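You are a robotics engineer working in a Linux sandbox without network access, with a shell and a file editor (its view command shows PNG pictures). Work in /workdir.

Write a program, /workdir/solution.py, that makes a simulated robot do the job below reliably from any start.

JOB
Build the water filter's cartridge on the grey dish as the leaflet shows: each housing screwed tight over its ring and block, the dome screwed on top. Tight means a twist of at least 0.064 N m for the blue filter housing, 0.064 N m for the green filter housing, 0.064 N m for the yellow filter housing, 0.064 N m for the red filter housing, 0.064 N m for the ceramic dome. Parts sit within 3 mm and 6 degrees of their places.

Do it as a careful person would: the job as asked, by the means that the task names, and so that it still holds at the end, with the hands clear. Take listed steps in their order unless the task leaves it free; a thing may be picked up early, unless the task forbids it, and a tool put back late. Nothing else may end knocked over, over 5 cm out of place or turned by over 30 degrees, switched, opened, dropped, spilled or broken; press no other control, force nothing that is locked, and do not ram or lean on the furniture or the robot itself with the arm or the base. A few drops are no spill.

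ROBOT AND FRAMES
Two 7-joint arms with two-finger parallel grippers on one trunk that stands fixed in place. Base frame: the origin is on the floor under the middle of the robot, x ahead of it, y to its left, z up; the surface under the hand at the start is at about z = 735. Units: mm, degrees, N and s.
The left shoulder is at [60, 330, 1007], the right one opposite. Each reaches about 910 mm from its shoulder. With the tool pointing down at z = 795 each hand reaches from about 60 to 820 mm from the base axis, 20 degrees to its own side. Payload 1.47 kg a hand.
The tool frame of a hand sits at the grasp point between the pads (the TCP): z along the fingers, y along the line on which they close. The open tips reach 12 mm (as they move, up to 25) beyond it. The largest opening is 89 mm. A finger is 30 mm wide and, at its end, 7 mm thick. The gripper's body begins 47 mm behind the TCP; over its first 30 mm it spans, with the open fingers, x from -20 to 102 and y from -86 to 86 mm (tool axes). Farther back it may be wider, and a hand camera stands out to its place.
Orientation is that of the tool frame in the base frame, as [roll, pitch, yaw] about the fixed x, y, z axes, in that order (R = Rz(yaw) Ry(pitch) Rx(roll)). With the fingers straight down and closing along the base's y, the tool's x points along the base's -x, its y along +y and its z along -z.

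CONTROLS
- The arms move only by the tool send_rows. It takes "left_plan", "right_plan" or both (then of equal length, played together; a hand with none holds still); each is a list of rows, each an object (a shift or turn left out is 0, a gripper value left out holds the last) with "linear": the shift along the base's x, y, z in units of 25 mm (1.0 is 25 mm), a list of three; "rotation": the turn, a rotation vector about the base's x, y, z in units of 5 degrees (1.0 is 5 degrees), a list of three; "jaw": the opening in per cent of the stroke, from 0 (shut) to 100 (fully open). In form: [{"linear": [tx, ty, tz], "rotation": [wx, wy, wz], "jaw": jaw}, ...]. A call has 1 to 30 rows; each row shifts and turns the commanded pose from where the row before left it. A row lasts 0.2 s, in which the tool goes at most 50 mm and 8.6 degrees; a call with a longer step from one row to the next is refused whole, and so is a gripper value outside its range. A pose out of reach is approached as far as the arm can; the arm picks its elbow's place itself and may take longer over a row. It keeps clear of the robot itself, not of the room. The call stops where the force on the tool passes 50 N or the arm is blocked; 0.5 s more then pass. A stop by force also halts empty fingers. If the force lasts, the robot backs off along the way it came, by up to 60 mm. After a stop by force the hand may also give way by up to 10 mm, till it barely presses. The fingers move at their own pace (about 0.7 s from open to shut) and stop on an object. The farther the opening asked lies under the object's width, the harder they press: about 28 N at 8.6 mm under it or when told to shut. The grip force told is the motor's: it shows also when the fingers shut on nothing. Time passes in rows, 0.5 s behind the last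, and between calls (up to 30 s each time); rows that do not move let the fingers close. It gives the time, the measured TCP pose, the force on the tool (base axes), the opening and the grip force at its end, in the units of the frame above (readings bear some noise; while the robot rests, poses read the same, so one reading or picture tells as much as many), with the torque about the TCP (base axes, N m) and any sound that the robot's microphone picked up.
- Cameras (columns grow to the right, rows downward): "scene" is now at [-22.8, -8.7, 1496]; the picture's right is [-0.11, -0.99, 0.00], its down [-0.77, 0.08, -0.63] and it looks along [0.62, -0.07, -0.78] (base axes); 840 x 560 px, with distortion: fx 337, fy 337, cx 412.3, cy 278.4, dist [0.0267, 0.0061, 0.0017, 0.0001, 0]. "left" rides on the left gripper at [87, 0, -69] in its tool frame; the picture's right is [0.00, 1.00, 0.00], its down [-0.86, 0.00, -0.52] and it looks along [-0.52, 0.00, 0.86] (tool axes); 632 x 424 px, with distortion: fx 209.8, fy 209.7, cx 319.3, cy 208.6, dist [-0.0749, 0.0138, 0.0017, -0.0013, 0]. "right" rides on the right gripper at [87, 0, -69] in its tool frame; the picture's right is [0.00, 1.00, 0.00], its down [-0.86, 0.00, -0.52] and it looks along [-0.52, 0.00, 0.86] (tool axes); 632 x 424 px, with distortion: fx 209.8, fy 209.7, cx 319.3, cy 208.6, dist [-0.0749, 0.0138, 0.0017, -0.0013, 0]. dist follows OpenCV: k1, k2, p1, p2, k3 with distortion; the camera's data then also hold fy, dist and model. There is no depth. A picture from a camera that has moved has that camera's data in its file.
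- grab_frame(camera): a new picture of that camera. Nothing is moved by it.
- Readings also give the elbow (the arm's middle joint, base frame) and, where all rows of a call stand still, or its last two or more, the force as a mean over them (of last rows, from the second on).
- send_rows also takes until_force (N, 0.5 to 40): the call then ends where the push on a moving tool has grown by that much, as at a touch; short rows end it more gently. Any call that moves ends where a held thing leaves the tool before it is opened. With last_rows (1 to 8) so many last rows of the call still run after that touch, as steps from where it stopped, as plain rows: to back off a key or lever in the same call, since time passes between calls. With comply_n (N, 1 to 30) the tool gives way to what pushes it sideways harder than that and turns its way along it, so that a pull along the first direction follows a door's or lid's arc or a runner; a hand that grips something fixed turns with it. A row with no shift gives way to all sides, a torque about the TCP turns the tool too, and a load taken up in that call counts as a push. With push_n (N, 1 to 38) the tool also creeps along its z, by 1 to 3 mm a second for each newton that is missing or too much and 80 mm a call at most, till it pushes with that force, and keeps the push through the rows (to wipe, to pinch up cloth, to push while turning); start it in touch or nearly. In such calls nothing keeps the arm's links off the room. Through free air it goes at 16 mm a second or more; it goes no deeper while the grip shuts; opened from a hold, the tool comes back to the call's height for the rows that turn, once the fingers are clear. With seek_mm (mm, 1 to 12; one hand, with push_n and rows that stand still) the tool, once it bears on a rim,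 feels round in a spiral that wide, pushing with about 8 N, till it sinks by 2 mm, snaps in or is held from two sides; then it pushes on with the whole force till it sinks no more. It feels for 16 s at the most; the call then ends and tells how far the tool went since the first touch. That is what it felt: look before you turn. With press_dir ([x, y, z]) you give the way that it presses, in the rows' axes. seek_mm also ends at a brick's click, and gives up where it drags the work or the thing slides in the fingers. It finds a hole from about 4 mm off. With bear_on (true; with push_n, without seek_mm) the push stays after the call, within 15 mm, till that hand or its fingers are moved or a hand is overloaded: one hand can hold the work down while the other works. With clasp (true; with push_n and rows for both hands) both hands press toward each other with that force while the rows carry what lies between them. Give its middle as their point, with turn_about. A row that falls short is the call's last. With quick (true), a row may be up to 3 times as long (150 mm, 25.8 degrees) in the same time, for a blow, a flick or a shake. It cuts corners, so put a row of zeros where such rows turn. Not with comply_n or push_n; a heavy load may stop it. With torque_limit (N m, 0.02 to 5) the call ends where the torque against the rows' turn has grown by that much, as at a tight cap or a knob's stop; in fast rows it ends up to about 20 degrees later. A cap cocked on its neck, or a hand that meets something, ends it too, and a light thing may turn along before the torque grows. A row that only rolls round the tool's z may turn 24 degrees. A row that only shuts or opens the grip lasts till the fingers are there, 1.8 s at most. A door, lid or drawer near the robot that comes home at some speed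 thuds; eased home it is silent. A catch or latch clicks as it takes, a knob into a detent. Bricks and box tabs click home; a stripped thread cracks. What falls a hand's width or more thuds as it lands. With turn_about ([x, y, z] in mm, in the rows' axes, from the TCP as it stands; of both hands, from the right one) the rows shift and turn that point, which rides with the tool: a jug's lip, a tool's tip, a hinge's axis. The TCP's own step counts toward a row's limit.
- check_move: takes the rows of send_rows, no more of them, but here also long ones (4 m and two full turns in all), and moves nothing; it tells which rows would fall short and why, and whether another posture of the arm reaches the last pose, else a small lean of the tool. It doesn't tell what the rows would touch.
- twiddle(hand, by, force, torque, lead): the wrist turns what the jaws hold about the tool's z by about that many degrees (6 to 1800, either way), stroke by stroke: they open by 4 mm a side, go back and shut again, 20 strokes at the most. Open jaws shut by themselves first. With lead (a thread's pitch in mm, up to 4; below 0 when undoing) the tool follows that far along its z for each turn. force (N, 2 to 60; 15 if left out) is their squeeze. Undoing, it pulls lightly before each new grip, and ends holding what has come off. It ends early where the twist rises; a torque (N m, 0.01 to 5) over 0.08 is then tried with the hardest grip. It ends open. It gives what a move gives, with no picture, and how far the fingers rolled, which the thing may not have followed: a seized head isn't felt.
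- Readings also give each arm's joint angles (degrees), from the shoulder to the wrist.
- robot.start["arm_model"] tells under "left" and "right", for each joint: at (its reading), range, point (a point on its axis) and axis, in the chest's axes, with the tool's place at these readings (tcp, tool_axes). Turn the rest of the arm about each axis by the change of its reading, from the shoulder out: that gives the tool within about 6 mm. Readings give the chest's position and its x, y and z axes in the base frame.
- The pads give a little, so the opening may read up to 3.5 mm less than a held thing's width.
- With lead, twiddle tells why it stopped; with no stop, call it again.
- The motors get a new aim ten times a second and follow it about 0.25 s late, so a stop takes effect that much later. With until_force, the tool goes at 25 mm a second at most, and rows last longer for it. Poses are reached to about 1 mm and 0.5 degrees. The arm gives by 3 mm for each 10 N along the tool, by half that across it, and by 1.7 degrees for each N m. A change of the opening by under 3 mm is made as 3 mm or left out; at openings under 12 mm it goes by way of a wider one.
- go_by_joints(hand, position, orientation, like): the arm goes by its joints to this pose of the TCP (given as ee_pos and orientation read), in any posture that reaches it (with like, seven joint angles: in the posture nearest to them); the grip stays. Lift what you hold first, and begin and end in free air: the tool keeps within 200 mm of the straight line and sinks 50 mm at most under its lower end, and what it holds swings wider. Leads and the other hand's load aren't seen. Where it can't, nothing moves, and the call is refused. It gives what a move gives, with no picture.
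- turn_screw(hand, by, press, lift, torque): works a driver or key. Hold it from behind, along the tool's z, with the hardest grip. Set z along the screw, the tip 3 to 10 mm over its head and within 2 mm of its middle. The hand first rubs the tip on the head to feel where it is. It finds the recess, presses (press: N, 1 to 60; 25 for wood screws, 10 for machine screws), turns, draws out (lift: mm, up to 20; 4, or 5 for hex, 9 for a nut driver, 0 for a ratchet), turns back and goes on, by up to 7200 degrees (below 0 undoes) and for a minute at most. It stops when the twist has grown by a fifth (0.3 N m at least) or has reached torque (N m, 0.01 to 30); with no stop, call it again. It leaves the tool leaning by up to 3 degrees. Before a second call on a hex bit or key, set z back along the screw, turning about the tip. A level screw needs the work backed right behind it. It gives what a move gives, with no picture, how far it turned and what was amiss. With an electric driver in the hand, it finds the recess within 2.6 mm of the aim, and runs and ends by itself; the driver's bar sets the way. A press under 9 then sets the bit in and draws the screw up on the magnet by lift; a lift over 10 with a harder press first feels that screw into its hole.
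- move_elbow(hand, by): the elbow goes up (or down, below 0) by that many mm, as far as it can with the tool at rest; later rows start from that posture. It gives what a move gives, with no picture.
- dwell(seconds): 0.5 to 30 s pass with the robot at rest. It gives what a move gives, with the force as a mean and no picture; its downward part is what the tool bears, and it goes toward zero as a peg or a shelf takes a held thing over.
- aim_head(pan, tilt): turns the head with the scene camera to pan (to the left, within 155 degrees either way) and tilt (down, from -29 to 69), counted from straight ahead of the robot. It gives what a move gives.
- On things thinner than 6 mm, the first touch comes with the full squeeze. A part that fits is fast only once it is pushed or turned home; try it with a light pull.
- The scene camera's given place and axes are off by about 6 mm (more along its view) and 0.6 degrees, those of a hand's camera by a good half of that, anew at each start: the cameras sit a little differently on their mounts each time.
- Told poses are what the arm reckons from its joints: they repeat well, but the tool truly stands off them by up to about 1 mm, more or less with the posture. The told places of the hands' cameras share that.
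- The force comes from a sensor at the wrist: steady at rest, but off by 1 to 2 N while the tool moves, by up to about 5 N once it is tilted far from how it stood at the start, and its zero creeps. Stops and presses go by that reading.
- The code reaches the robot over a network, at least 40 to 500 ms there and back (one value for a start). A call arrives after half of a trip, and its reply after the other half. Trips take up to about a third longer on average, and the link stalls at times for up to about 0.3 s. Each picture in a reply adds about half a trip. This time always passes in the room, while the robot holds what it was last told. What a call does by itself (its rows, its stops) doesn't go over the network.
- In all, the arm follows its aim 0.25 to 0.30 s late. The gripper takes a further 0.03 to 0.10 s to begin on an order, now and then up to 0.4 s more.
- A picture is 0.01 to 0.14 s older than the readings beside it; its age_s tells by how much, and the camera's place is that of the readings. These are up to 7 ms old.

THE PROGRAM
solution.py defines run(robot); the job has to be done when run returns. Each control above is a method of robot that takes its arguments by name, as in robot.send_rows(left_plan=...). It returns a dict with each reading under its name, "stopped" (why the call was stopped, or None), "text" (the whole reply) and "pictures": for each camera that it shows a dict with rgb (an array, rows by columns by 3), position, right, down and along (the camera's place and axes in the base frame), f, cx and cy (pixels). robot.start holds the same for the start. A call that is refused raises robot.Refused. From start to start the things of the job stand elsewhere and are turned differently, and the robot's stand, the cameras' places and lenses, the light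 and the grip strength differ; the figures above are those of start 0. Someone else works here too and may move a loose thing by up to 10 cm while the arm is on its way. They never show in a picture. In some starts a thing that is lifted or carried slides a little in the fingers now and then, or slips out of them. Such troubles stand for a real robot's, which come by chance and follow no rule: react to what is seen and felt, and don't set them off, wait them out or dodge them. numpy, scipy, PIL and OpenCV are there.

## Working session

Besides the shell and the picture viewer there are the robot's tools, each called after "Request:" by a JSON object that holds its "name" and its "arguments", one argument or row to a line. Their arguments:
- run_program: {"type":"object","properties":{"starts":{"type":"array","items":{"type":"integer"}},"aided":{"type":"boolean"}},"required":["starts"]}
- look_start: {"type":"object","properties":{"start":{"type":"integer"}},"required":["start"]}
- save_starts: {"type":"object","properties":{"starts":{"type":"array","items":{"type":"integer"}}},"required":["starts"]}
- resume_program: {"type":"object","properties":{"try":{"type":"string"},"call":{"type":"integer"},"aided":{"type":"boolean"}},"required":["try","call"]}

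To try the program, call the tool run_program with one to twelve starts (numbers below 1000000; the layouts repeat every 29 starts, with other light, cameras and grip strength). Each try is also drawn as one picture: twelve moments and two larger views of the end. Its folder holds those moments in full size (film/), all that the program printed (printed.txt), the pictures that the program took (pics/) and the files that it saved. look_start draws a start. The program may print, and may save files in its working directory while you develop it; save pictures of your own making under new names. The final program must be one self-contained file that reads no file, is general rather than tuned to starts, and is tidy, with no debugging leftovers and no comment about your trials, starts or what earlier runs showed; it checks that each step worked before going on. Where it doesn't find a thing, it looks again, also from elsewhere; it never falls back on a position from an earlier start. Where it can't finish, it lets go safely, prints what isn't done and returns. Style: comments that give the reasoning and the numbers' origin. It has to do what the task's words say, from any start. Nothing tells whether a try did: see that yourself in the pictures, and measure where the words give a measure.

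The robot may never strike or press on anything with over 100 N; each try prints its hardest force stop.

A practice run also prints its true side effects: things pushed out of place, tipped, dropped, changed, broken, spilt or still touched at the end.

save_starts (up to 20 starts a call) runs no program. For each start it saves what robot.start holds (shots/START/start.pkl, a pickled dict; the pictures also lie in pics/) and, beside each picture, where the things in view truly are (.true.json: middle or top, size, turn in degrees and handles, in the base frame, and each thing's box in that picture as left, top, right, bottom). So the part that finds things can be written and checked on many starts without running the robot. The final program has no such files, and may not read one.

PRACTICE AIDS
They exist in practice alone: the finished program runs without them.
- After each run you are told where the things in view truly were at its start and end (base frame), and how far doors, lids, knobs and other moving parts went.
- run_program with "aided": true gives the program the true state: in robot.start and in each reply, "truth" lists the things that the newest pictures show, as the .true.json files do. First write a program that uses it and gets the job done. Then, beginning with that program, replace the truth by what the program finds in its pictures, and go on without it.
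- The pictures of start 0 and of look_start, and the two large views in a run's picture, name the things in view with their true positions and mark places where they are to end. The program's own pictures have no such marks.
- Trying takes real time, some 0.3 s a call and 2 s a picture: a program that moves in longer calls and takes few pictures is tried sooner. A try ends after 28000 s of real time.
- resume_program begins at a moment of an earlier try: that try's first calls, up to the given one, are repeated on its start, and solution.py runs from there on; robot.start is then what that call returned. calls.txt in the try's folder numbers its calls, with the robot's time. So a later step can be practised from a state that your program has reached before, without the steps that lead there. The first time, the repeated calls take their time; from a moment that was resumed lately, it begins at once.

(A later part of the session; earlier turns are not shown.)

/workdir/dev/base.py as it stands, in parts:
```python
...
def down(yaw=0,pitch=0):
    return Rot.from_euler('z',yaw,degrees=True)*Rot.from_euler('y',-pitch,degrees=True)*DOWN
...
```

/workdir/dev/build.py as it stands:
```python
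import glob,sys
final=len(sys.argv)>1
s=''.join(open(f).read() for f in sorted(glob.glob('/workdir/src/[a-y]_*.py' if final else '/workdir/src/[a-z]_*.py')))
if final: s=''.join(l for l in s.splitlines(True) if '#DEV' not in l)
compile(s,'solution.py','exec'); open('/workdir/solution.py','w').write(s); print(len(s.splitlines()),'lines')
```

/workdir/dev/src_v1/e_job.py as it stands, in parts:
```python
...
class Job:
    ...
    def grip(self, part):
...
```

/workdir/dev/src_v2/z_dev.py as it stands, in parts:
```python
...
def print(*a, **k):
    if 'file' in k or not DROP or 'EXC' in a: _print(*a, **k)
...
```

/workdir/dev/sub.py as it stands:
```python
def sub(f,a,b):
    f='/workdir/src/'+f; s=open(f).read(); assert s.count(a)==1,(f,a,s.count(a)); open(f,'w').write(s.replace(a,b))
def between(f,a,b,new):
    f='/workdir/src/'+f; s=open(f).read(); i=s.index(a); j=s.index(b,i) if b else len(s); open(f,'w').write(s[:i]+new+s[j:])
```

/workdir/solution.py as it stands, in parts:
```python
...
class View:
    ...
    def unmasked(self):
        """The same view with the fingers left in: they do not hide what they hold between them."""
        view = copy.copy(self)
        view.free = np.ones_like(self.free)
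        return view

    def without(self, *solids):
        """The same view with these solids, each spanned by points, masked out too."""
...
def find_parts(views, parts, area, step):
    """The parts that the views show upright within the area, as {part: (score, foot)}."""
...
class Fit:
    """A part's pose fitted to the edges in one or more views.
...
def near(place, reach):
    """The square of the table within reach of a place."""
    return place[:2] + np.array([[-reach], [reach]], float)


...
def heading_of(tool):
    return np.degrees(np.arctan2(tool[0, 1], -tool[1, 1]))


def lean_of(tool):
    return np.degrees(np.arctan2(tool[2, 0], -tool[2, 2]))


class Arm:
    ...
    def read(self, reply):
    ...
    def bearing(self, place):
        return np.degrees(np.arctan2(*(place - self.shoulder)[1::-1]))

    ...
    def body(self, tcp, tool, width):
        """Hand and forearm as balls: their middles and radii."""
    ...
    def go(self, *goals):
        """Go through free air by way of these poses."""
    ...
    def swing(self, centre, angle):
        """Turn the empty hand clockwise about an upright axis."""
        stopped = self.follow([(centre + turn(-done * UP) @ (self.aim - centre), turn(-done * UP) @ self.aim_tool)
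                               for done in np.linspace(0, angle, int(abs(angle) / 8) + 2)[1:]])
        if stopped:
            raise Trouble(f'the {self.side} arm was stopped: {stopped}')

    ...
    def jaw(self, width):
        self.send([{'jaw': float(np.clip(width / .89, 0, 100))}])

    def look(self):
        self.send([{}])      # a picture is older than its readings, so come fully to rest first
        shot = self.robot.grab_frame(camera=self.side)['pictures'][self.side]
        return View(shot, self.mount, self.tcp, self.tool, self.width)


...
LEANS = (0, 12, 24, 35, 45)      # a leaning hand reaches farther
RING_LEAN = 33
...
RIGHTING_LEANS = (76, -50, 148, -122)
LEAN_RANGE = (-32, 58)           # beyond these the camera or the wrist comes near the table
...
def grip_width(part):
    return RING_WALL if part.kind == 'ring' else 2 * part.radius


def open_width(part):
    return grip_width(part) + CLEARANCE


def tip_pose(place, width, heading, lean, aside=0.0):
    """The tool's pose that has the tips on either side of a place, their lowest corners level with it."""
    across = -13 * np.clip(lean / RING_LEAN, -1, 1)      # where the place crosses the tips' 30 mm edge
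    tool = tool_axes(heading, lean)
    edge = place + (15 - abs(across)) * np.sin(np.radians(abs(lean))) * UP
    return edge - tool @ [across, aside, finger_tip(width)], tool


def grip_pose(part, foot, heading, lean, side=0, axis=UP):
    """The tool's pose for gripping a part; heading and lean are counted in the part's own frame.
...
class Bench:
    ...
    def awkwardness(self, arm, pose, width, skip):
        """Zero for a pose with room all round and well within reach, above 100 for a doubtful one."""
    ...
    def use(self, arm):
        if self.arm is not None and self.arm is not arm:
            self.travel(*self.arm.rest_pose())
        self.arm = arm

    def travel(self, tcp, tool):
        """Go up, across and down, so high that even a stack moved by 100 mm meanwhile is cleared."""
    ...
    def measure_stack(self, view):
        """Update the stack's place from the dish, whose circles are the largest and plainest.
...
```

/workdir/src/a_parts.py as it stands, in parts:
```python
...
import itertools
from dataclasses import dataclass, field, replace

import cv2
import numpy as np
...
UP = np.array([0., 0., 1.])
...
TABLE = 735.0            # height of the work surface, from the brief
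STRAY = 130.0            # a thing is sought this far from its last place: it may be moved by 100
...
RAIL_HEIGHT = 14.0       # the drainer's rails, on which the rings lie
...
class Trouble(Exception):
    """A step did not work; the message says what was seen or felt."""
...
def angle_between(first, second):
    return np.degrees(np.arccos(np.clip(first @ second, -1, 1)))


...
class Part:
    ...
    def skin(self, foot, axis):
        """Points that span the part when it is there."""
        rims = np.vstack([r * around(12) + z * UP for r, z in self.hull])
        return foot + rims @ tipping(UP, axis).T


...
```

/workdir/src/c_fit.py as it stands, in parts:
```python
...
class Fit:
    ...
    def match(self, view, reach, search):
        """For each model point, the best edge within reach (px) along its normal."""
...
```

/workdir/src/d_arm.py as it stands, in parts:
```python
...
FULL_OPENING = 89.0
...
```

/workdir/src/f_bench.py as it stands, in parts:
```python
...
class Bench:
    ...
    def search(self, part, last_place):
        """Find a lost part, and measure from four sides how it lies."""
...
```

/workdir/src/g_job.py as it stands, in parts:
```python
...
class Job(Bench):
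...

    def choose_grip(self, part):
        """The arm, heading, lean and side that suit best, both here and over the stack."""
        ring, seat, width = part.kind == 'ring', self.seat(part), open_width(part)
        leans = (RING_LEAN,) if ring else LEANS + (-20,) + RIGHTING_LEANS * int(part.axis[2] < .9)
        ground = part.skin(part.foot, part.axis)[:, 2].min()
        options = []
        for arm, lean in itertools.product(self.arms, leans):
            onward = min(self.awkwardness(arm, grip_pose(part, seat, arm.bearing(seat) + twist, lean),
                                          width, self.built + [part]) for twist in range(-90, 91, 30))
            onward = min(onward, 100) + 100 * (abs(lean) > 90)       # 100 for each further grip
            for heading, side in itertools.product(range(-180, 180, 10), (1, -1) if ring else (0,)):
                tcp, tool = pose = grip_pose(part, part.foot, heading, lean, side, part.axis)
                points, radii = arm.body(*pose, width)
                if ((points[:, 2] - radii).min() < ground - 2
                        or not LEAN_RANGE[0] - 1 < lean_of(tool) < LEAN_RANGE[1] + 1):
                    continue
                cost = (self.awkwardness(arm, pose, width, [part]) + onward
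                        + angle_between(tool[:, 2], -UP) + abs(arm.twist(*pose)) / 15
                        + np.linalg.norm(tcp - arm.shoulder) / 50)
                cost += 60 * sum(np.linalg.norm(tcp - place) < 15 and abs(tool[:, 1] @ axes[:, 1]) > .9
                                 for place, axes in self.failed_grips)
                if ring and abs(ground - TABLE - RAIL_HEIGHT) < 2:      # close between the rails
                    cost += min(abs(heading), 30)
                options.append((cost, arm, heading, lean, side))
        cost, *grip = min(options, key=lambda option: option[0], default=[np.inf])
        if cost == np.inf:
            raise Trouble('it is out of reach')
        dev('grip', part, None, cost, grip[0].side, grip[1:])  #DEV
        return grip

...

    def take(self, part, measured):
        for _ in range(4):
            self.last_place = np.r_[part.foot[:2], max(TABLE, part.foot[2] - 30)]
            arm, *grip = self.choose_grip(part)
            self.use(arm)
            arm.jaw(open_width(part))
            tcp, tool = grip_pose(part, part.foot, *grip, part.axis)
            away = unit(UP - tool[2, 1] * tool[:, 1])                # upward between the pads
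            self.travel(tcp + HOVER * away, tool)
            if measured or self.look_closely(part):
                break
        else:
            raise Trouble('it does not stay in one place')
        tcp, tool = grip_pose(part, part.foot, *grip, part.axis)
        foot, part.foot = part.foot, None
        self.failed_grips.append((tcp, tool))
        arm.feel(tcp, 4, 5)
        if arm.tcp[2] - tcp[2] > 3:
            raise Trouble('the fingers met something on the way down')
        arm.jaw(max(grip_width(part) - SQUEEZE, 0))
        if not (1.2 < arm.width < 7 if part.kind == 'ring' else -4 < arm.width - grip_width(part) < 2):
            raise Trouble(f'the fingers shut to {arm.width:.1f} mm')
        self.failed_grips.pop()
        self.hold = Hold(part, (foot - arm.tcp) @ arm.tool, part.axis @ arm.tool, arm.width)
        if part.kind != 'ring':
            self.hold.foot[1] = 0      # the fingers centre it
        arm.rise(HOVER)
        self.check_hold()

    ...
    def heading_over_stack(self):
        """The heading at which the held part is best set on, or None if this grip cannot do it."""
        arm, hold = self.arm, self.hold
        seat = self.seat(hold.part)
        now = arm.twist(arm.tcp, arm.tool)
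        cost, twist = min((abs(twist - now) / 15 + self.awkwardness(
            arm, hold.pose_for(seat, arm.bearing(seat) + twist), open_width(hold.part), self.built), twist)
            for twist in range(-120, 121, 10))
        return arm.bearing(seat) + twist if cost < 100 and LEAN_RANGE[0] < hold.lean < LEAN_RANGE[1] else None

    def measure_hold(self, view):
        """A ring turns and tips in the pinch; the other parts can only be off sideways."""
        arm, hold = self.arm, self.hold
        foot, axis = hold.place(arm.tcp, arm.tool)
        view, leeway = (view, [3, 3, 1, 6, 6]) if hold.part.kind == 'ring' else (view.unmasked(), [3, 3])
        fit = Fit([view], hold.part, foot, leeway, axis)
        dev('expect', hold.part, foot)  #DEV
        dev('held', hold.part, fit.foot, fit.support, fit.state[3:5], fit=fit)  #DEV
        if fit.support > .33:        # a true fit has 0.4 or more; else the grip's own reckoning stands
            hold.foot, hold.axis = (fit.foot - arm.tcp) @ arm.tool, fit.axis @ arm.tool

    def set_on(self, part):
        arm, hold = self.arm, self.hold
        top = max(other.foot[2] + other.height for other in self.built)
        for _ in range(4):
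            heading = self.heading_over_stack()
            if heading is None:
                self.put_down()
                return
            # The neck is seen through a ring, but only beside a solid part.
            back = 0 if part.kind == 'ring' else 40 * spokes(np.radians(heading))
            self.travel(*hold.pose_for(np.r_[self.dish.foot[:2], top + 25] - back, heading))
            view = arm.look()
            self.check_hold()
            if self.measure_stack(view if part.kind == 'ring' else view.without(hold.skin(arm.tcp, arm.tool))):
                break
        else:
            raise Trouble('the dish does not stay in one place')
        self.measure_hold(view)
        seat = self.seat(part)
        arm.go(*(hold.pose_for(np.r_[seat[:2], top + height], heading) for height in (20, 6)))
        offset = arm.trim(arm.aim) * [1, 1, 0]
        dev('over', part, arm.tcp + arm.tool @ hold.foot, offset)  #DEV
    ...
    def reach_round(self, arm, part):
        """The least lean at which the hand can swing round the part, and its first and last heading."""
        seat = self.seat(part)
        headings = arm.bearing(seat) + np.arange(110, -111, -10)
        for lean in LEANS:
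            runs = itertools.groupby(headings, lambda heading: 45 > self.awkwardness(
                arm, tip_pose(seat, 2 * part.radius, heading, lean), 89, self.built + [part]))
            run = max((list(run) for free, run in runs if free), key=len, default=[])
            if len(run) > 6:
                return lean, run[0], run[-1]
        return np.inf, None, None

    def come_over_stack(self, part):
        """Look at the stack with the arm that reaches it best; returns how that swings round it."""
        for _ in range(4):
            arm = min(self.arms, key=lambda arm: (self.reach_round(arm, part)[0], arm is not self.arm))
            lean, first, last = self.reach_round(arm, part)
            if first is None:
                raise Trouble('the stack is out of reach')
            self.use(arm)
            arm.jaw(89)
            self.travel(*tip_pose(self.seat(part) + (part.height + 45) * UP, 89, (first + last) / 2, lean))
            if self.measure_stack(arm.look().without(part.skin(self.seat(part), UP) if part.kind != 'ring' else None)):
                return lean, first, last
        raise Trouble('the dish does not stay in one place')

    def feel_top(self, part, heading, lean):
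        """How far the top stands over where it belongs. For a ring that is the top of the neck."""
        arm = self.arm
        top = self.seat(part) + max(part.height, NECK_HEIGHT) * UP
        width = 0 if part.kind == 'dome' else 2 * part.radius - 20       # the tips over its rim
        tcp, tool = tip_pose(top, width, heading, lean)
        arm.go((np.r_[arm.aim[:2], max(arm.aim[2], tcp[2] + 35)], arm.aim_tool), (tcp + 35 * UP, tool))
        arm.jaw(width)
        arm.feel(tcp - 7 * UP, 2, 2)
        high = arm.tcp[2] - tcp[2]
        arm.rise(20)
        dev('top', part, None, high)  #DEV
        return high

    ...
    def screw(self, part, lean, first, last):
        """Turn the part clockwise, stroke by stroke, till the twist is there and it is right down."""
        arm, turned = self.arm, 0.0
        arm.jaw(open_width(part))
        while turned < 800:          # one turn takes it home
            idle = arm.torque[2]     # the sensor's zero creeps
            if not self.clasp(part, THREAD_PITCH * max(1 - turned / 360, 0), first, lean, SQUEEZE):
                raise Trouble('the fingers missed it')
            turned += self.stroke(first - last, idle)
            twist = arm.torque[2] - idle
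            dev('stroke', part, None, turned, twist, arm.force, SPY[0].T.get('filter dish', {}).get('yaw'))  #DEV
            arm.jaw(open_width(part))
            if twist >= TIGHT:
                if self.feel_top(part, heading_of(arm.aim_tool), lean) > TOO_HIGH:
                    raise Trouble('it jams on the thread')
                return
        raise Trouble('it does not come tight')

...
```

```bash
cd /workdir && cat > /tmp/e7.py <<'E'
exec(open('/workdir/dev/sub.py').read())
J='g_job.py'
between(J,'    def choose_grip','    def take(','''    def poses_over_stack(self, arm, part, pose_at):
        """Awkwardness of bringing the part to its seat with each twist of the hand."""
        seat, skip = self.seat(part), self.built + [part]
        return {twist: self.awkwardness(arm, pose_at(seat, arm.bearing(seat) + twist),
                                        open_width(part), skip)
                for twist in range(-120, 121, 10)}

    def grip_cost(self, arm, part, pose):
        """How ill a grip suits where the part lies. Near, upright and untwisted is best."""
        tcp, tool = pose
        ground = part.skin(part.foot, part.axis)[:, 2].min()
        points, radii = arm.body(*pose, open_width(part))
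        if ((points[:, 2] - radii).min() < ground - 2
                or not LEAN_RANGE[0] - 1 < lean_of(tool) < LEAN_RANGE[1] + 1):
            return np.inf
        cost = (self.awkwardness(arm, pose, open_width(part), [part])
                + angle_between(tool[:, 2], -UP) + abs(arm.twist(*pose)) / 15
                + np.linalg.norm(tcp - arm.shoulder) / 50)
        if part.kind == 'ring' and abs(ground - TABLE - RAIL_HEIGHT) < 2:
            cost += min(abs(heading_of(tool)), 30)       # the fingers had best shut along the rails
        for place, axes in self.failed_grips:
            cost += 60 * (np.linalg.norm(tcp - place) < 15 and abs(tool[:, 1] @ axes[:, 1]) > .9)
        return cost

    def choose_grip(self, part):
        """The arm, heading, lean and side that suit best, both here and over the stack."""
        if part.kind == 'ring':
            leans, sides = (RING_LEAN,), (1, -1)
        else:
            leans, sides = LEANS + (-20,) + RIGHTING_LEANS * int(part.axis[2] < .9), (0,)
        options = []
        for arm, lean in itertools.product(self.arms, leans):
            over_stack = self.poses_over_stack(arm, part, partial(grip_pose, part, lean=lean))
            onward = min(100, *over_stack.values()) + 100 * (abs(lean) > 90)    # 100 for a new grip
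            for heading, side in itertools.product(range(-180, 180, 10), sides):
                pose = grip_pose(part, part.foot, heading, lean, side, part.axis)
                options.append((self.grip_cost(arm, part, pose) + onward, arm, heading, lean, side))
        cost, *grip = min(options, key=lambda option: option[0])
        if cost == np.inf:
            part.foot = None
            raise Trouble('it is out of reach')
        dev('grip', part, None, cost, grip[0].side, grip[1:])  #DEV
        return grip

    def look_closely(self, part):
        """Measure an upright part under the hand; true if it still stands where it stood."""
        view, before = self.arm.look(), part.foot
        rivals = [other for other in self.loose + [self.dish]
                  if other.foot is not None and np.linalg.norm(other.foot - before) < 200]
        score, foot = find_parts([view], rivals, near(before, STRAY), 2).get(part, (0, before))
        fit = Fit([view], part, foot, [3, 3], search=3)
        dev('close', part, fit.foot, score, fit.support, fit=fit)  #DEV
        if score < .25 or fit.support < .4:       # both its colour and its edges have to show
            part.foot = None
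            raise Trouble('it is not where it was seen')
        part.foot = fit.foot
        return np.linalg.norm(part.foot - before) < 10

''')
sub('a_parts.py','from dataclasses import dataclass, field, replace\n','from dataclasses import dataclass, field, replace\nfrom functools import partial\n')
sub(J,'''    def take(self, part, measured):
''','''    def take(self, part, measured):
        """Grip and lift the part; unless it has just been measured, after a look from close by."""
''')
sub(J,'''        if not (1.2 < arm.width < 7 if part.kind == 'ring' else -4 < arm.width - grip_width(part) < 2):
''','''        # The pads give by up to 3.5 mm; a ring's curved wall reads wider than it is thick.
        less, more = (2.3, 3.5) if part.kind == 'ring' else (4, 2)
        if not -less < arm.width - grip_width(part) < more:
''')
between(J,'''        seat = self.seat(hold.part)
        now''','    def measure_hold','''        now = arm.twist(arm.tcp, arm.tool)
        cost, twist = min((cost + abs(twist - now) / 15, twist) for twist, cost
                          in self.poses_over_stack(arm, hold.part, hold.pose_for).items())
        if cost < 100 and LEAN_RANGE[0] < hold.lean < LEAN_RANGE[1]:
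            return arm.bearing(self.dish.foot) + twist
        return None

''')
sub(J,'''        view, leeway = (view, [3, 3, 1, 6, 6]) if hold.part.kind == 'ring' else (view.unmasked(), [3, 3])
        fit = Fit([view], hold.part, foot, leeway, axis)
''','''        if hold.part.kind == 'ring':
            fit = Fit([view], hold.part, foot, [3, 3, 1, 6, 6], axis)
        else:
            fit = Fit([view.unmasked()], hold.part, foot, [3, 3], axis)
''')
sub(J,"# a true fit has 0.4 or more; else the grip's own reckoning stands","# with fewer of its edges in sight, the grip's reckoning stands")
sub(J,'''    def set_on(self, part):
''','''    def set_on(self, part):
        """Lower the held part onto the stack and let it go, or put it down for a better grip."""
''')
sub(J,"self.measure_stack(view if part.kind == 'ring' else view.without(hold.skin(arm.tcp, arm.tool)))","self.measure_stack(view, part, *hold.place(arm.tcp, arm.tool))")
sub(J,'''"""The least lean at which the hand can swing round the part, and its first and last heading."""''','''"""The least lean at which the hand can swing round the part by 60 degrees or more, with
        the first and last heading of that swing."""''')
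between(J,'''            arm = min(self.arms, key=lambda arm: (self.reach_round''','''                return lean, first, last
        raise Trouble('the dish does''','''            swings = {arm: self.reach_round(arm, part) for arm in self.arms}
            arm = min(swings, key=lambda arm: (swings[arm][0], arm is not self.arm))
            lean, first, last = swings[arm]
            if first is None:
                raise Trouble('the stack is out of reach')
            self.use(arm)
            arm.jaw(FULL_OPENING)
            above = self.seat(part) + (part.height + 45) * UP
            self.travel(*tip_pose(above, FULL_OPENING, (first + last) / 2, lean))
            if self.measure_stack(arm.look(), part, self.seat(part), UP):
''')
sub(J,'''            runs = itertools.groupby(headings, lambda heading: 45 > self.awkwardness(
                arm, tip_pose(seat, 2 * part.radius, heading, lean), 89, self.built + [part]))
''','''            runs = itertools.groupby(headings, lambda heading: 45 > self.awkwardness(
                arm, tip_pose(seat, 2 * part.radius, heading, lean), FULL_OPENING, self.built))
''')
sub(J,'''        arm.go((np.r_[arm.aim[:2], max(arm.aim[2], tcp[2] + 35)], arm.aim_tool), (tcp + 35 * UP, tool))
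''','''        above = tcp + 35 * UP
        arm.go((np.r_[arm.aim[:2], max(arm.aim[2], above[2])], arm.aim_tool), (above, tool))
''')
sub(J,'''Turn the part clockwise, stroke by stroke, till the twist is there and it is right down.''','''Turn the part clockwise, stroke by stroke, till it is tight and right down.''')
E
python3 /tmp/e7.py;  python3 dev/build.py final; awk 'length>100' solution.py; sed -n '/the job$/,$p' solution.py
```

```text
1483 lines
# -------------------------------------------------------------------------------------- the job

ATTEMPTS = 12      # at one part; setting a fallen one upright takes up to three of them
TOO_HIGH = 2.3     # the arm's reckoning errs by 1 mm; what hangs on a neck is 3.6 mm up or more
TIGHT = 0.16       # two and a half times the twist asked, half of that at which the dish slips


class Job(Bench):
    def __init__(self, robot):
        super().__init__(robot)
        self.floor = TABLE + DISH_FLOOR      # height of the uppermost floor
        # Of the part in work:
        self.on_stack, self.last_place, self.failed_grips = False, None, []

    def seat(self, part):
        """Where the part's foot belongs."""
        return np.r_[self.dish.foot[:2], self.floor + RING_SEAT * (part.kind == 'housing')]

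    # ---- taking a part and putting it down

    def poses_over_stack(self, arm, part, pose_at):
        """Awkwardness of bringing the part to its seat with each twist of the hand."""
        seat, skip = self.seat(part), self.built + [part]
        return {twist: self.awkwardness(arm, pose_at(seat, arm.bearing(seat) + twist),
                                        open_width(part), skip)
                for twist in range(-120, 121, 10)}

    def grip_cost(self, arm, part, pose):
        """How ill a grip suits where the part lies. Near, upright and untwisted is best."""
        tcp, tool = pose
        ground = part.skin(part.foot, part.axis)[:, 2].min()
        points, radii = arm.body(*pose, open_width(part))
        if ((points[:, 2] - radii).min() < ground - 2
                or not LEAN_RANGE[0] - 1 < lean_of(tool) < LEAN_RANGE[1] + 1):
            return np.inf
        cost = (self.awkwardness(arm, pose, open_width(part), [part])
                + angle_between(tool[:, 2], -UP) + abs(arm.twist(*pose)) / 15
                + np.linalg.norm(tcp - arm.shoulder) / 50)
        if part.kind == 'ring' and abs(ground - TABLE - RAIL_HEIGHT) < 2:
            cost += min(abs(heading_of(tool)), 30)       # the fingers had best shut along the rails
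        for place, axes in self.failed_grips:
            cost += 60 * (np.linalg.norm(tcp - place) < 15 and abs(tool[:, 1] @ axes[:, 1]) > .9)
        return cost

    def choose_grip(self, part):
        """The arm, heading, lean and side that suit best, both here and over the stack."""
        if part.kind == 'ring':
            leans, sides = (RING_LEAN,), (1, -1)
        else:
            leans, sides = LEANS + (-20,) + RIGHTING_LEANS * int(part.axis[2] < .9), (0,)
        options = []
        for arm, lean in itertools.product(self.arms, leans):
            over_stack = self.poses_over_stack(arm, part, partial(grip_pose, part, lean=lean))
            onward = min(100, *over_stack.values()) + 100 * (abs(lean) > 90)    # 100 for a new grip
            for heading, side in itertools.product(range(-180, 180, 10), sides):
                pose = grip_pose(part, part.foot, heading, lean, side, part.axis)
                options.append((self.grip_cost(arm, part, pose) + onward, arm, heading, lean, side))
        cost, *grip = min(options, key=lambda option: option[0])
        if cost == np.inf:
            part.foot = None
            raise Trouble('it is out of reach')
        return grip

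    def look_closely(self, part):
        """Measure an upright part under the hand; true if it still stands where it stood."""
        view, before = self.arm.look(), part.foot
        rivals = [other for other in self.loose + [self.dish]
                  if other.foot is not None and np.linalg.norm(other.foot - before) < 200]
        score, foot = find_parts([view], rivals, near(before, STRAY), 2).get(part, (0, before))
        fit = Fit([view], part, foot, [3, 3], search=3)
        if score < .25 or fit.support < .4:       # both its colour and its edges have to show
            part.foot = None
            raise Trouble('it is not where it was seen')
        part.foot = fit.foot
        return np.linalg.norm(part.foot - before) < 10

    def take(self, part, measured):
        """Grip and lift the part; unless it has just been measured, after a look from close by."""
        for _ in range(4):
            self.last_place = np.r_[part.foot[:2], max(TABLE, part.foot[2] - 30)]
            arm, *grip = self.choose_grip(part)
            self.use(arm)
            arm.jaw(open_width(part))
            tcp, tool = grip_pose(part, part.foot, *grip, part.axis)
            away = unit(UP - tool[2, 1] * tool[:, 1])                # upward between the pads
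            self.travel(tcp + HOVER * away, tool)
            if measured or self.look_closely(part):
                break
        else:
            raise Trouble('it does not stay in one place')
        tcp, tool = grip_pose(part, part.foot, *grip, part.axis)
        foot, part.foot = part.foot, None
        self.failed_grips.append((tcp, tool))
        arm.feel(tcp, 4, 5)
        if arm.tcp[2] - tcp[2] > 3:
            raise Trouble('the fingers met something on the way down')
        arm.jaw(max(grip_width(part) - SQUEEZE, 0))
        # The pads give by up to 3.5 mm; a ring's curved wall reads wider than it is thick.
        less, more = (2.3, 3.5) if part.kind == 'ring' else (4, 2)
        if not -less < arm.width - grip_width(part) < more:
            raise Trouble(f'the fingers shut to {arm.width:.1f} mm')
        self.failed_grips.pop()
        self.hold = Hold(part, (foot - arm.tcp) @ arm.tool, part.axis @ arm.tool, arm.width)
        if part.kind != 'ring':
            self.hold.foot[1] = 0      # the fingers centre it
        arm.rise(HOVER)
        self.check_hold()

    def check_hold(self):
        if abs(self.arm.width - self.hold.width) > 2:
            raise Trouble('it slipped in the fingers')

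    def release(self, clearance=CLEARANCE):
        self.hold = None
        self.arm.jaw(self.arm.width + clearance)
        self.arm.rise(HOVER)

    def free_spot(self):
        """The tool's pose that has the held part on the table near the dish, with room for this
        grip and for the next, which may lean the other way."""
        arm, hold = self.arm, self.hold
        spots = grid(np.array([[380., -360.], [700., 360.]]), 20).reshape(-1, 2)
        spots = np.column_stack([spots, np.full(len(spots), TABLE)])
        costs = (np.linalg.norm(spots - self.dish.foot, axis=1) / 10
                 + np.maximum(85 - self.gaps(spots - 200 * UP).min(1), 0))     # half a hand's width
        options = []
        for index, twist in itertools.product(np.argsort(costs)[:400], range(-90, 91, 45)):
            heading = arm.bearing(spots[index]) + twist
            tcp, tool = hold.pose_for(spots[index], heading)
            tcp = tcp + (TABLE - hold.skin(tcp, tool)[:, 2].min()) * UP
            cost = sum(self.awkwardness(arm, (tcp, axes), open_width(hold.part), ())
                       for axes in (tool, tool_axes(heading, sum(LEAN_RANGE) - lean_of(tool))))
            options.append((costs[index] + cost, tcp, tool))
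        return min(options, key=lambda option: option[0])[1:]

    def put_down(self):
        """Put the held part on the table, as upright as may be, to take it anew from there."""
        arm, hold, part = self.arm, self.hold, self.hold.part
        tcp, tool = self.free_spot()
        self.travel(tcp + HOVER * UP, tool)
        arm.feel(tcp - 5 * UP, 3, 3)
        foot, axis = hold.place(arm.tcp, arm.tool)
        self.last_place = np.r_[foot[:2], TABLE]
        if axis[2] > .85:        # from up to 30 degrees it rocks back onto its foot
            part.foot, part.axis = self.last_place, UP
            self.release()
        else:                    # on its side it rolls a little, and a touch would tip it over
            self.release(3 * CLEARANCE)

    def let_go(self):
        """After any trouble: free the hand without dropping what it still holds."""
        arm, hold = self.arm, self.hold
        arm.send([{}] * 3)       # time for the fingers to shut, if they are empty
        arm.aim, arm.aim_tool = arm.tcp, arm.tool
        if hold and arm.width > max(grip_width(hold.part) - SQUEEZE, 0) + 1.2:
            self.put_down()
            return
        if hold:
            self.last_place = np.r_[hold.place(arm.tcp, arm.tool)[0][:2], TABLE]
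            self.on_stack = np.linalg.norm((self.last_place - self.dish.foot)[:2]) < 25
        self.release()

    # ---- setting it on the stack

    def heading_over_stack(self):
        """The heading at which the held part is best set on, or None if this grip cannot do it."""
        arm, hold = self.arm, self.hold
        now = arm.twist(arm.tcp, arm.tool)
        cost, twist = min((cost + abs(twist - now) / 15, twist) for twist, cost
                          in self.poses_over_stack(arm, hold.part, hold.pose_for).items())
        if cost < 100 and LEAN_RANGE[0] < hold.lean < LEAN_RANGE[1]:
            return arm.bearing(self.dish.foot) + twist
        return None

    def measure_hold(self, view):
        """A ring turns and tips in the pinch; the other parts can only be off sideways."""
        arm, hold = self.arm, self.hold
        foot, axis = hold.place(arm.tcp, arm.tool)
        if hold.part.kind == 'ring':
            fit = Fit([view], hold.part, foot, [3, 3, 1, 6, 6], axis)
        else:
            fit = Fit([view.unmasked()], hold.part, foot, [3, 3], axis)
        if fit.support > .33:        # with fewer of its edges in sight, the grip's reckoning stands
            hold.foot, hold.axis = (fit.foot - arm.tcp) @ arm.tool, fit.axis @ arm.tool

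    def set_on(self, part):
        """Lower the held part onto the stack and let it go, or put it down for a better grip."""
        arm, hold = self.arm, self.hold
        top = max(other.foot[2] + other.height for other in self.built)
        for _ in range(4):
            heading = self.heading_over_stack()
            if heading is None:
                self.put_down()
                return
            # The neck is seen through a ring, but only beside a solid part.
            back = 0 if part.kind == 'ring' else 40 * spokes(np.radians(heading))
            self.travel(*hold.pose_for(np.r_[self.dish.foot[:2], top + 25] - back, heading))
            view = arm.look()
            self.check_hold()
            if self.measure_stack(view, part, *hold.place(arm.tcp, arm.tool)):
                break
        else:
            raise Trouble('the dish does not stay in one place')
        self.measure_hold(view)
        seat = self.seat(part)
        arm.go(*(hold.pose_for(np.r_[seat[:2], top + height], heading) for height in (20, 6)))
        offset = arm.trim(arm.aim) * [1, 1, 0]
        tcp, _ = hold.pose_for(seat, heading)
        # A ring falls the last 12 mm: the finger inside it cannot pass the neck.
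        arm.feel(tcp + offset - 3 * UP, 2 if part.kind == 'ring' else 6, 1.5)
        self.check_hold()
        if part.kind != 'ring' and arm.tcp[2] - tcp[2] > 5:      # it stands on the neck's rim
            arm.seek()
        self.on_stack, self.last_place = True, self.dish.foot
        self.release()

    # ---- seating and tightening

    def reach_round(self, arm, part):
        """The least lean at which the hand can swing round the part by 60 degrees or more, with
        the first and last heading of that swing."""
        seat = self.seat(part)
        headings = arm.bearing(seat) + np.arange(110, -111, -10)
        for lean in LEANS:
            runs = itertools.groupby(headings, lambda heading: 45 > self.awkwardness(
                arm, tip_pose(seat, 2 * part.radius, heading, lean), FULL_OPENING, self.built))
            run = max((list(run) for free, run in runs if free), key=len, default=[])
            if len(run) > 6:
                return lean, run[0], run[-1]
        return np.inf, None, None

    def come_over_stack(self, part):
        """Look at the stack with the arm that reaches it best; returns how that swings round it."""
        for _ in range(4):
            swings = {arm: self.reach_round(arm, part) for arm in self.arms}
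            arm = min(swings, key=lambda arm: (swings[arm][0], arm is not self.arm))
            lean, first, last = swings[arm]
            if first is None:
                raise Trouble('the stack is out of reach')
            self.use(arm)
            arm.jaw(FULL_OPENING)
            above = self.seat(part) + (part.height + 45) * UP
            self.travel(*tip_pose(above, FULL_OPENING, (first + last) / 2, lean))
            if self.measure_stack(arm.look(), part, self.seat(part), UP):
                return lean, first, last
        raise Trouble('the dish does not stay in one place')

    def feel_top(self, part, heading, lean):
        """How far the top stands over where it belongs. For a ring that is the top of the neck."""
        arm = self.arm
        top = self.seat(part) + max(part.height, NECK_HEIGHT) * UP
        width = 0 if part.kind == 'dome' else 2 * part.radius - 20       # the tips over its rim
        tcp, tool = tip_pose(top, width, heading, lean)
        above = tcp + 35 * UP
        arm.go((np.r_[arm.aim[:2], max(arm.aim[2], above[2])], arm.aim_tool), (above, tool))
        arm.jaw(width)
        arm.feel(tcp - 7 * UP, 2, 2)
        high = arm.tcp[2] - tcp[2]
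        arm.rise(20)
        return high

    def clasp(self, part, high, heading, lean, squeeze):
        """Shut the fingers across the part on the stack, which centres it along their line.
        Returns whether they felt it."""
        arm = self.arm
        # The tips must be under a ring's middle, or they ride over it, yet clear of the floor.
        lowest = {'ring': .8 + high * (high < TOO_HIGH), 'block': NECK_HEIGHT + 2}
        place = self.seat(part) + lowest.get(part.kind, 3.5 + high) * UP
        tcp, tool = tip_pose(place, 2 * part.radius, heading, lean)
        arm.swing(self.dish.foot, arm.twist(arm.aim, arm.aim_tool) - arm.twist(tcp, tool))
        arm.go((np.r_[tcp[:2], max(arm.aim[2], tcp[2])], tool))
        if arm.aim[2] > tcp[2] + 3 and arm.feel(tcp, 3, 5) and arm.tcp[2] - tcp[2] > 2:
            raise Trouble('the fingers met something beside the stack')
        arm.trim(tcp)
        arm.jaw(2 * part.radius - squeeze)
        return arm.width > 2 * part.radius - squeeze + 1.2

    def not_on_stack(self):
        self.on_stack = False
        return Trouble('it is not on the stack')

    def settle(self, part, lean, first, last):
        """Feel whether the part has sunk onto its seat or thread, and centre it till it does."""
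        arm, middle = self.arm, (first + last) / 2
        for shifts in ((45, -45), (90, 0), (-70, 20), (45, -45)):
            high = self.feel_top(part, middle, lean)
            if high < -4:
                raise self.not_on_stack()
            down = high < THREAD_PITCH * part.threaded + TOO_HIGH
            if not down or part.kind == 'ring':      # a seated ring is felt only by its width
                felt = False
                for heading in np.clip(middle + np.array(shifts), last, first):
                    arm.jaw(2 * part.radius + CLEARANCE if down else 89)
                    felt |= self.clasp(part, high, heading, lean, 4)
                self.release()
                if not felt:
                    raise self.not_on_stack()
            if down:
                return
        self.on_stack, self.last_place = False, self.seat(part)
        raise Trouble(f'it stays {high:.0f} mm too high')

    def stroke(self, angle, idle):
        """Turn the gripped part by up to this angle, or till it is tight; returns how far."""
        arm, done, small_steps = self.arm, 0.0, 0
        while done < angle - 3 and arm.torque[2] - idle < TIGHT:
            if small_steps:          # the twist rises steeply at the end, and a stop comes late
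                done += max(arm.wind(self.dish.foot, 1.5), 1)
                small_steps = 3 if arm.torque[2] - idle > .035 else small_steps - 1
            else:
                asked = min(angle - done, 110)
                turned = arm.wind(self.dish.foot, asked, torque_limit=.06)
                done += turned
                small_steps = 3 if turned < asked - 1 or abs(arm.torque[2] - idle) > .035 else 0
        return done

    def screw(self, part, lean, first, last):
        """Turn the part clockwise, stroke by stroke, till it is tight and right down."""
        arm, turned = self.arm, 0.0
        arm.jaw(open_width(part))
        while turned < 800:          # one turn takes it home
            idle = arm.torque[2]     # the sensor's zero creeps
            if not self.clasp(part, THREAD_PITCH * max(1 - turned / 360, 0), first, lean, SQUEEZE):
                raise Trouble('the fingers missed it')
            turned += self.stroke(first - last, idle)
            twist = arm.torque[2] - idle
            arm.jaw(open_width(part))
            if twist >= TIGHT:
                if self.feel_top(part, heading_of(arm.aim_tool), lean) > TOO_HIGH:
                    raise Trouble('it jams on the thread')
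                return
        raise Trouble('it does not come tight')

    # ---- the whole

    def install(self, part):
        """Carry on with a part from where it is; false if it had to be put down for a new grip."""
        lost = not self.on_stack and part.foot is None
        if lost:
            self.search(part, self.last_place)
            self.on_stack = np.linalg.norm(part.foot - self.seat(part)) < TOO_HIGH
        if self.on_stack:
            part.foot = None
        else:
            self.take(part, measured=lost)
            self.set_on(part)
        if self.on_stack:
            swing = self.come_over_stack(part)
            self.settle(part, *swing)
            if part.threaded:
                self.screw(part, *swing)
        return self.on_stack

    def persist(self, name, step, *arguments):
        """Repeat a step till it is done; after any trouble it begins with a free hand."""
        troubled = False
        for _ in range(ATTEMPTS):
            try:
                if troubled:
                    self.let_go()
                    troubled = False
                if self.dish_lost:
                    self.find_dish()
                if step(*arguments):
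                    return
            except (Trouble, self.robot.Refused) as trouble:
                print(f'{name}: {trouble}')
                troubled = True
        raise Trouble(f'{ATTEMPTS} attempts at the {name} failed')

    def build(self):
        for arm in reversed(self.arms):
            self.use(arm)
            arm.set_posture(*arm.rest_pose())
        self.persist('survey', self.survey)
        while self.loose:
            part = self.loose[0]
            self.on_stack, self.last_place, self.failed_grips = False, part.foot, []
            self.persist(part.name, self.install, part)
            part.foot, part.axis = self.seat(part), UP
            self.built.append(self.loose.pop(0))
            if part.kind == 'housing':
                self.floor = part.foot[2] + HOUSING_FLOOR
        self.use(None)

    def give_up(self):
        """Put down whatever is still held, and take the hand away from the work."""
        for _ in range(3):
            try:
                self.let_go()
                self.use(None)
                return
            except (Trouble, self.robot.Refused) as trouble:
                print(f'The hand is not clear yet: {trouble}')


def run(robot):
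    job = Job(robot)
    try:
        job.build()
    except (Trouble, robot.Refused) as trouble:
        print(f'Giving up: {trouble}')
        job.give_up()
    if job.loose:
        print('Not fitted:', ', '.join(part.name for part in job.loose))
    else:
        print('The cartridge is built.')
```

```bash
cd /workdir && python3 dev/build.py; cat > dev/stats.py <<'E'
import glob,re,sys,numpy as np,collections
D=collections.defaultdict(list)
def vec(s): return np.array(s.split(),float)
for pat in sys.argv[1:]:
  for d in sorted(glob.glob(f'/workdir/runs/{pat}*')):
    L=open(d+'/log.txt').read().splitlines(); n=d.split('start')[-1]; prev=''
    for l in L:
        if 'TROUBLE' in l or 'REFUSED' in l or l[0].isupper() or ' seek ' in l or ' put ' in l or ' elbow ' in l or ' fallen ' in l: print(n,l[:150])
        m=re.match(r'(\d+) \d+s (\w+) (\w+) (\w+) true \[(.*?)\] tilt (\d+)(?: err \[(.*?)\])? ?(.*)',l)
        if not m: continue
        tag,kind,rest=m[2],m[4],m[8]; w=f'{n}:{m[1]}'
        if tag in('close','stack','held','over','cal'): D[tag+' '+kind+' err'].append((np.linalg.norm(vec(m[7])[:2]),w))
        if tag in('stack','held','cal'): D[tag+' '+kind+' sup'].append((float(rest.split()[0]),w))
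        if tag=='seen': D['seen '+(m[3] if kind=='block' else kind)].append((float(rest.split()[0]),w))
        if tag=='close': D['close score '+(m[3] if kind=='block' else kind)].append((float(rest.split()[0]),w)); D['close sup '+kind].append((float(rest.split()[1]),w))
        if tag=='top': D['top '+kind+(' tight' if prev=='stroke' else '')].append((float(rest.split()[0]),w)); D['tilt at top '+kind].append((min(int(m[6]),180-int(m[6])),w))
        if tag=='clasp': D['clasp w '+kind].append((float(rest.split()[0]),w)); D['clasp fz '+kind].append((vec(re.search(r'\[(.*?)\]',rest)[1])[2],w))
        if tag=='stroke' and float(rest.split()[1])>=.16: D['turned'].append((float(rest.split()[0]),w)); D['twist'].append((float(rest.split()[1]),w))
        prev=tag
for k in sorted(D):
    v=sorted(D[k]); print(f'{k:22s} n{len(v)} min {v[0][0]:.2f}({v[0][1]}) med {v[len(v)//2][0]:.2f} max {v[-1][0]:.2f}({v[-1][1]})')
E
```

```text
1564 lines
```

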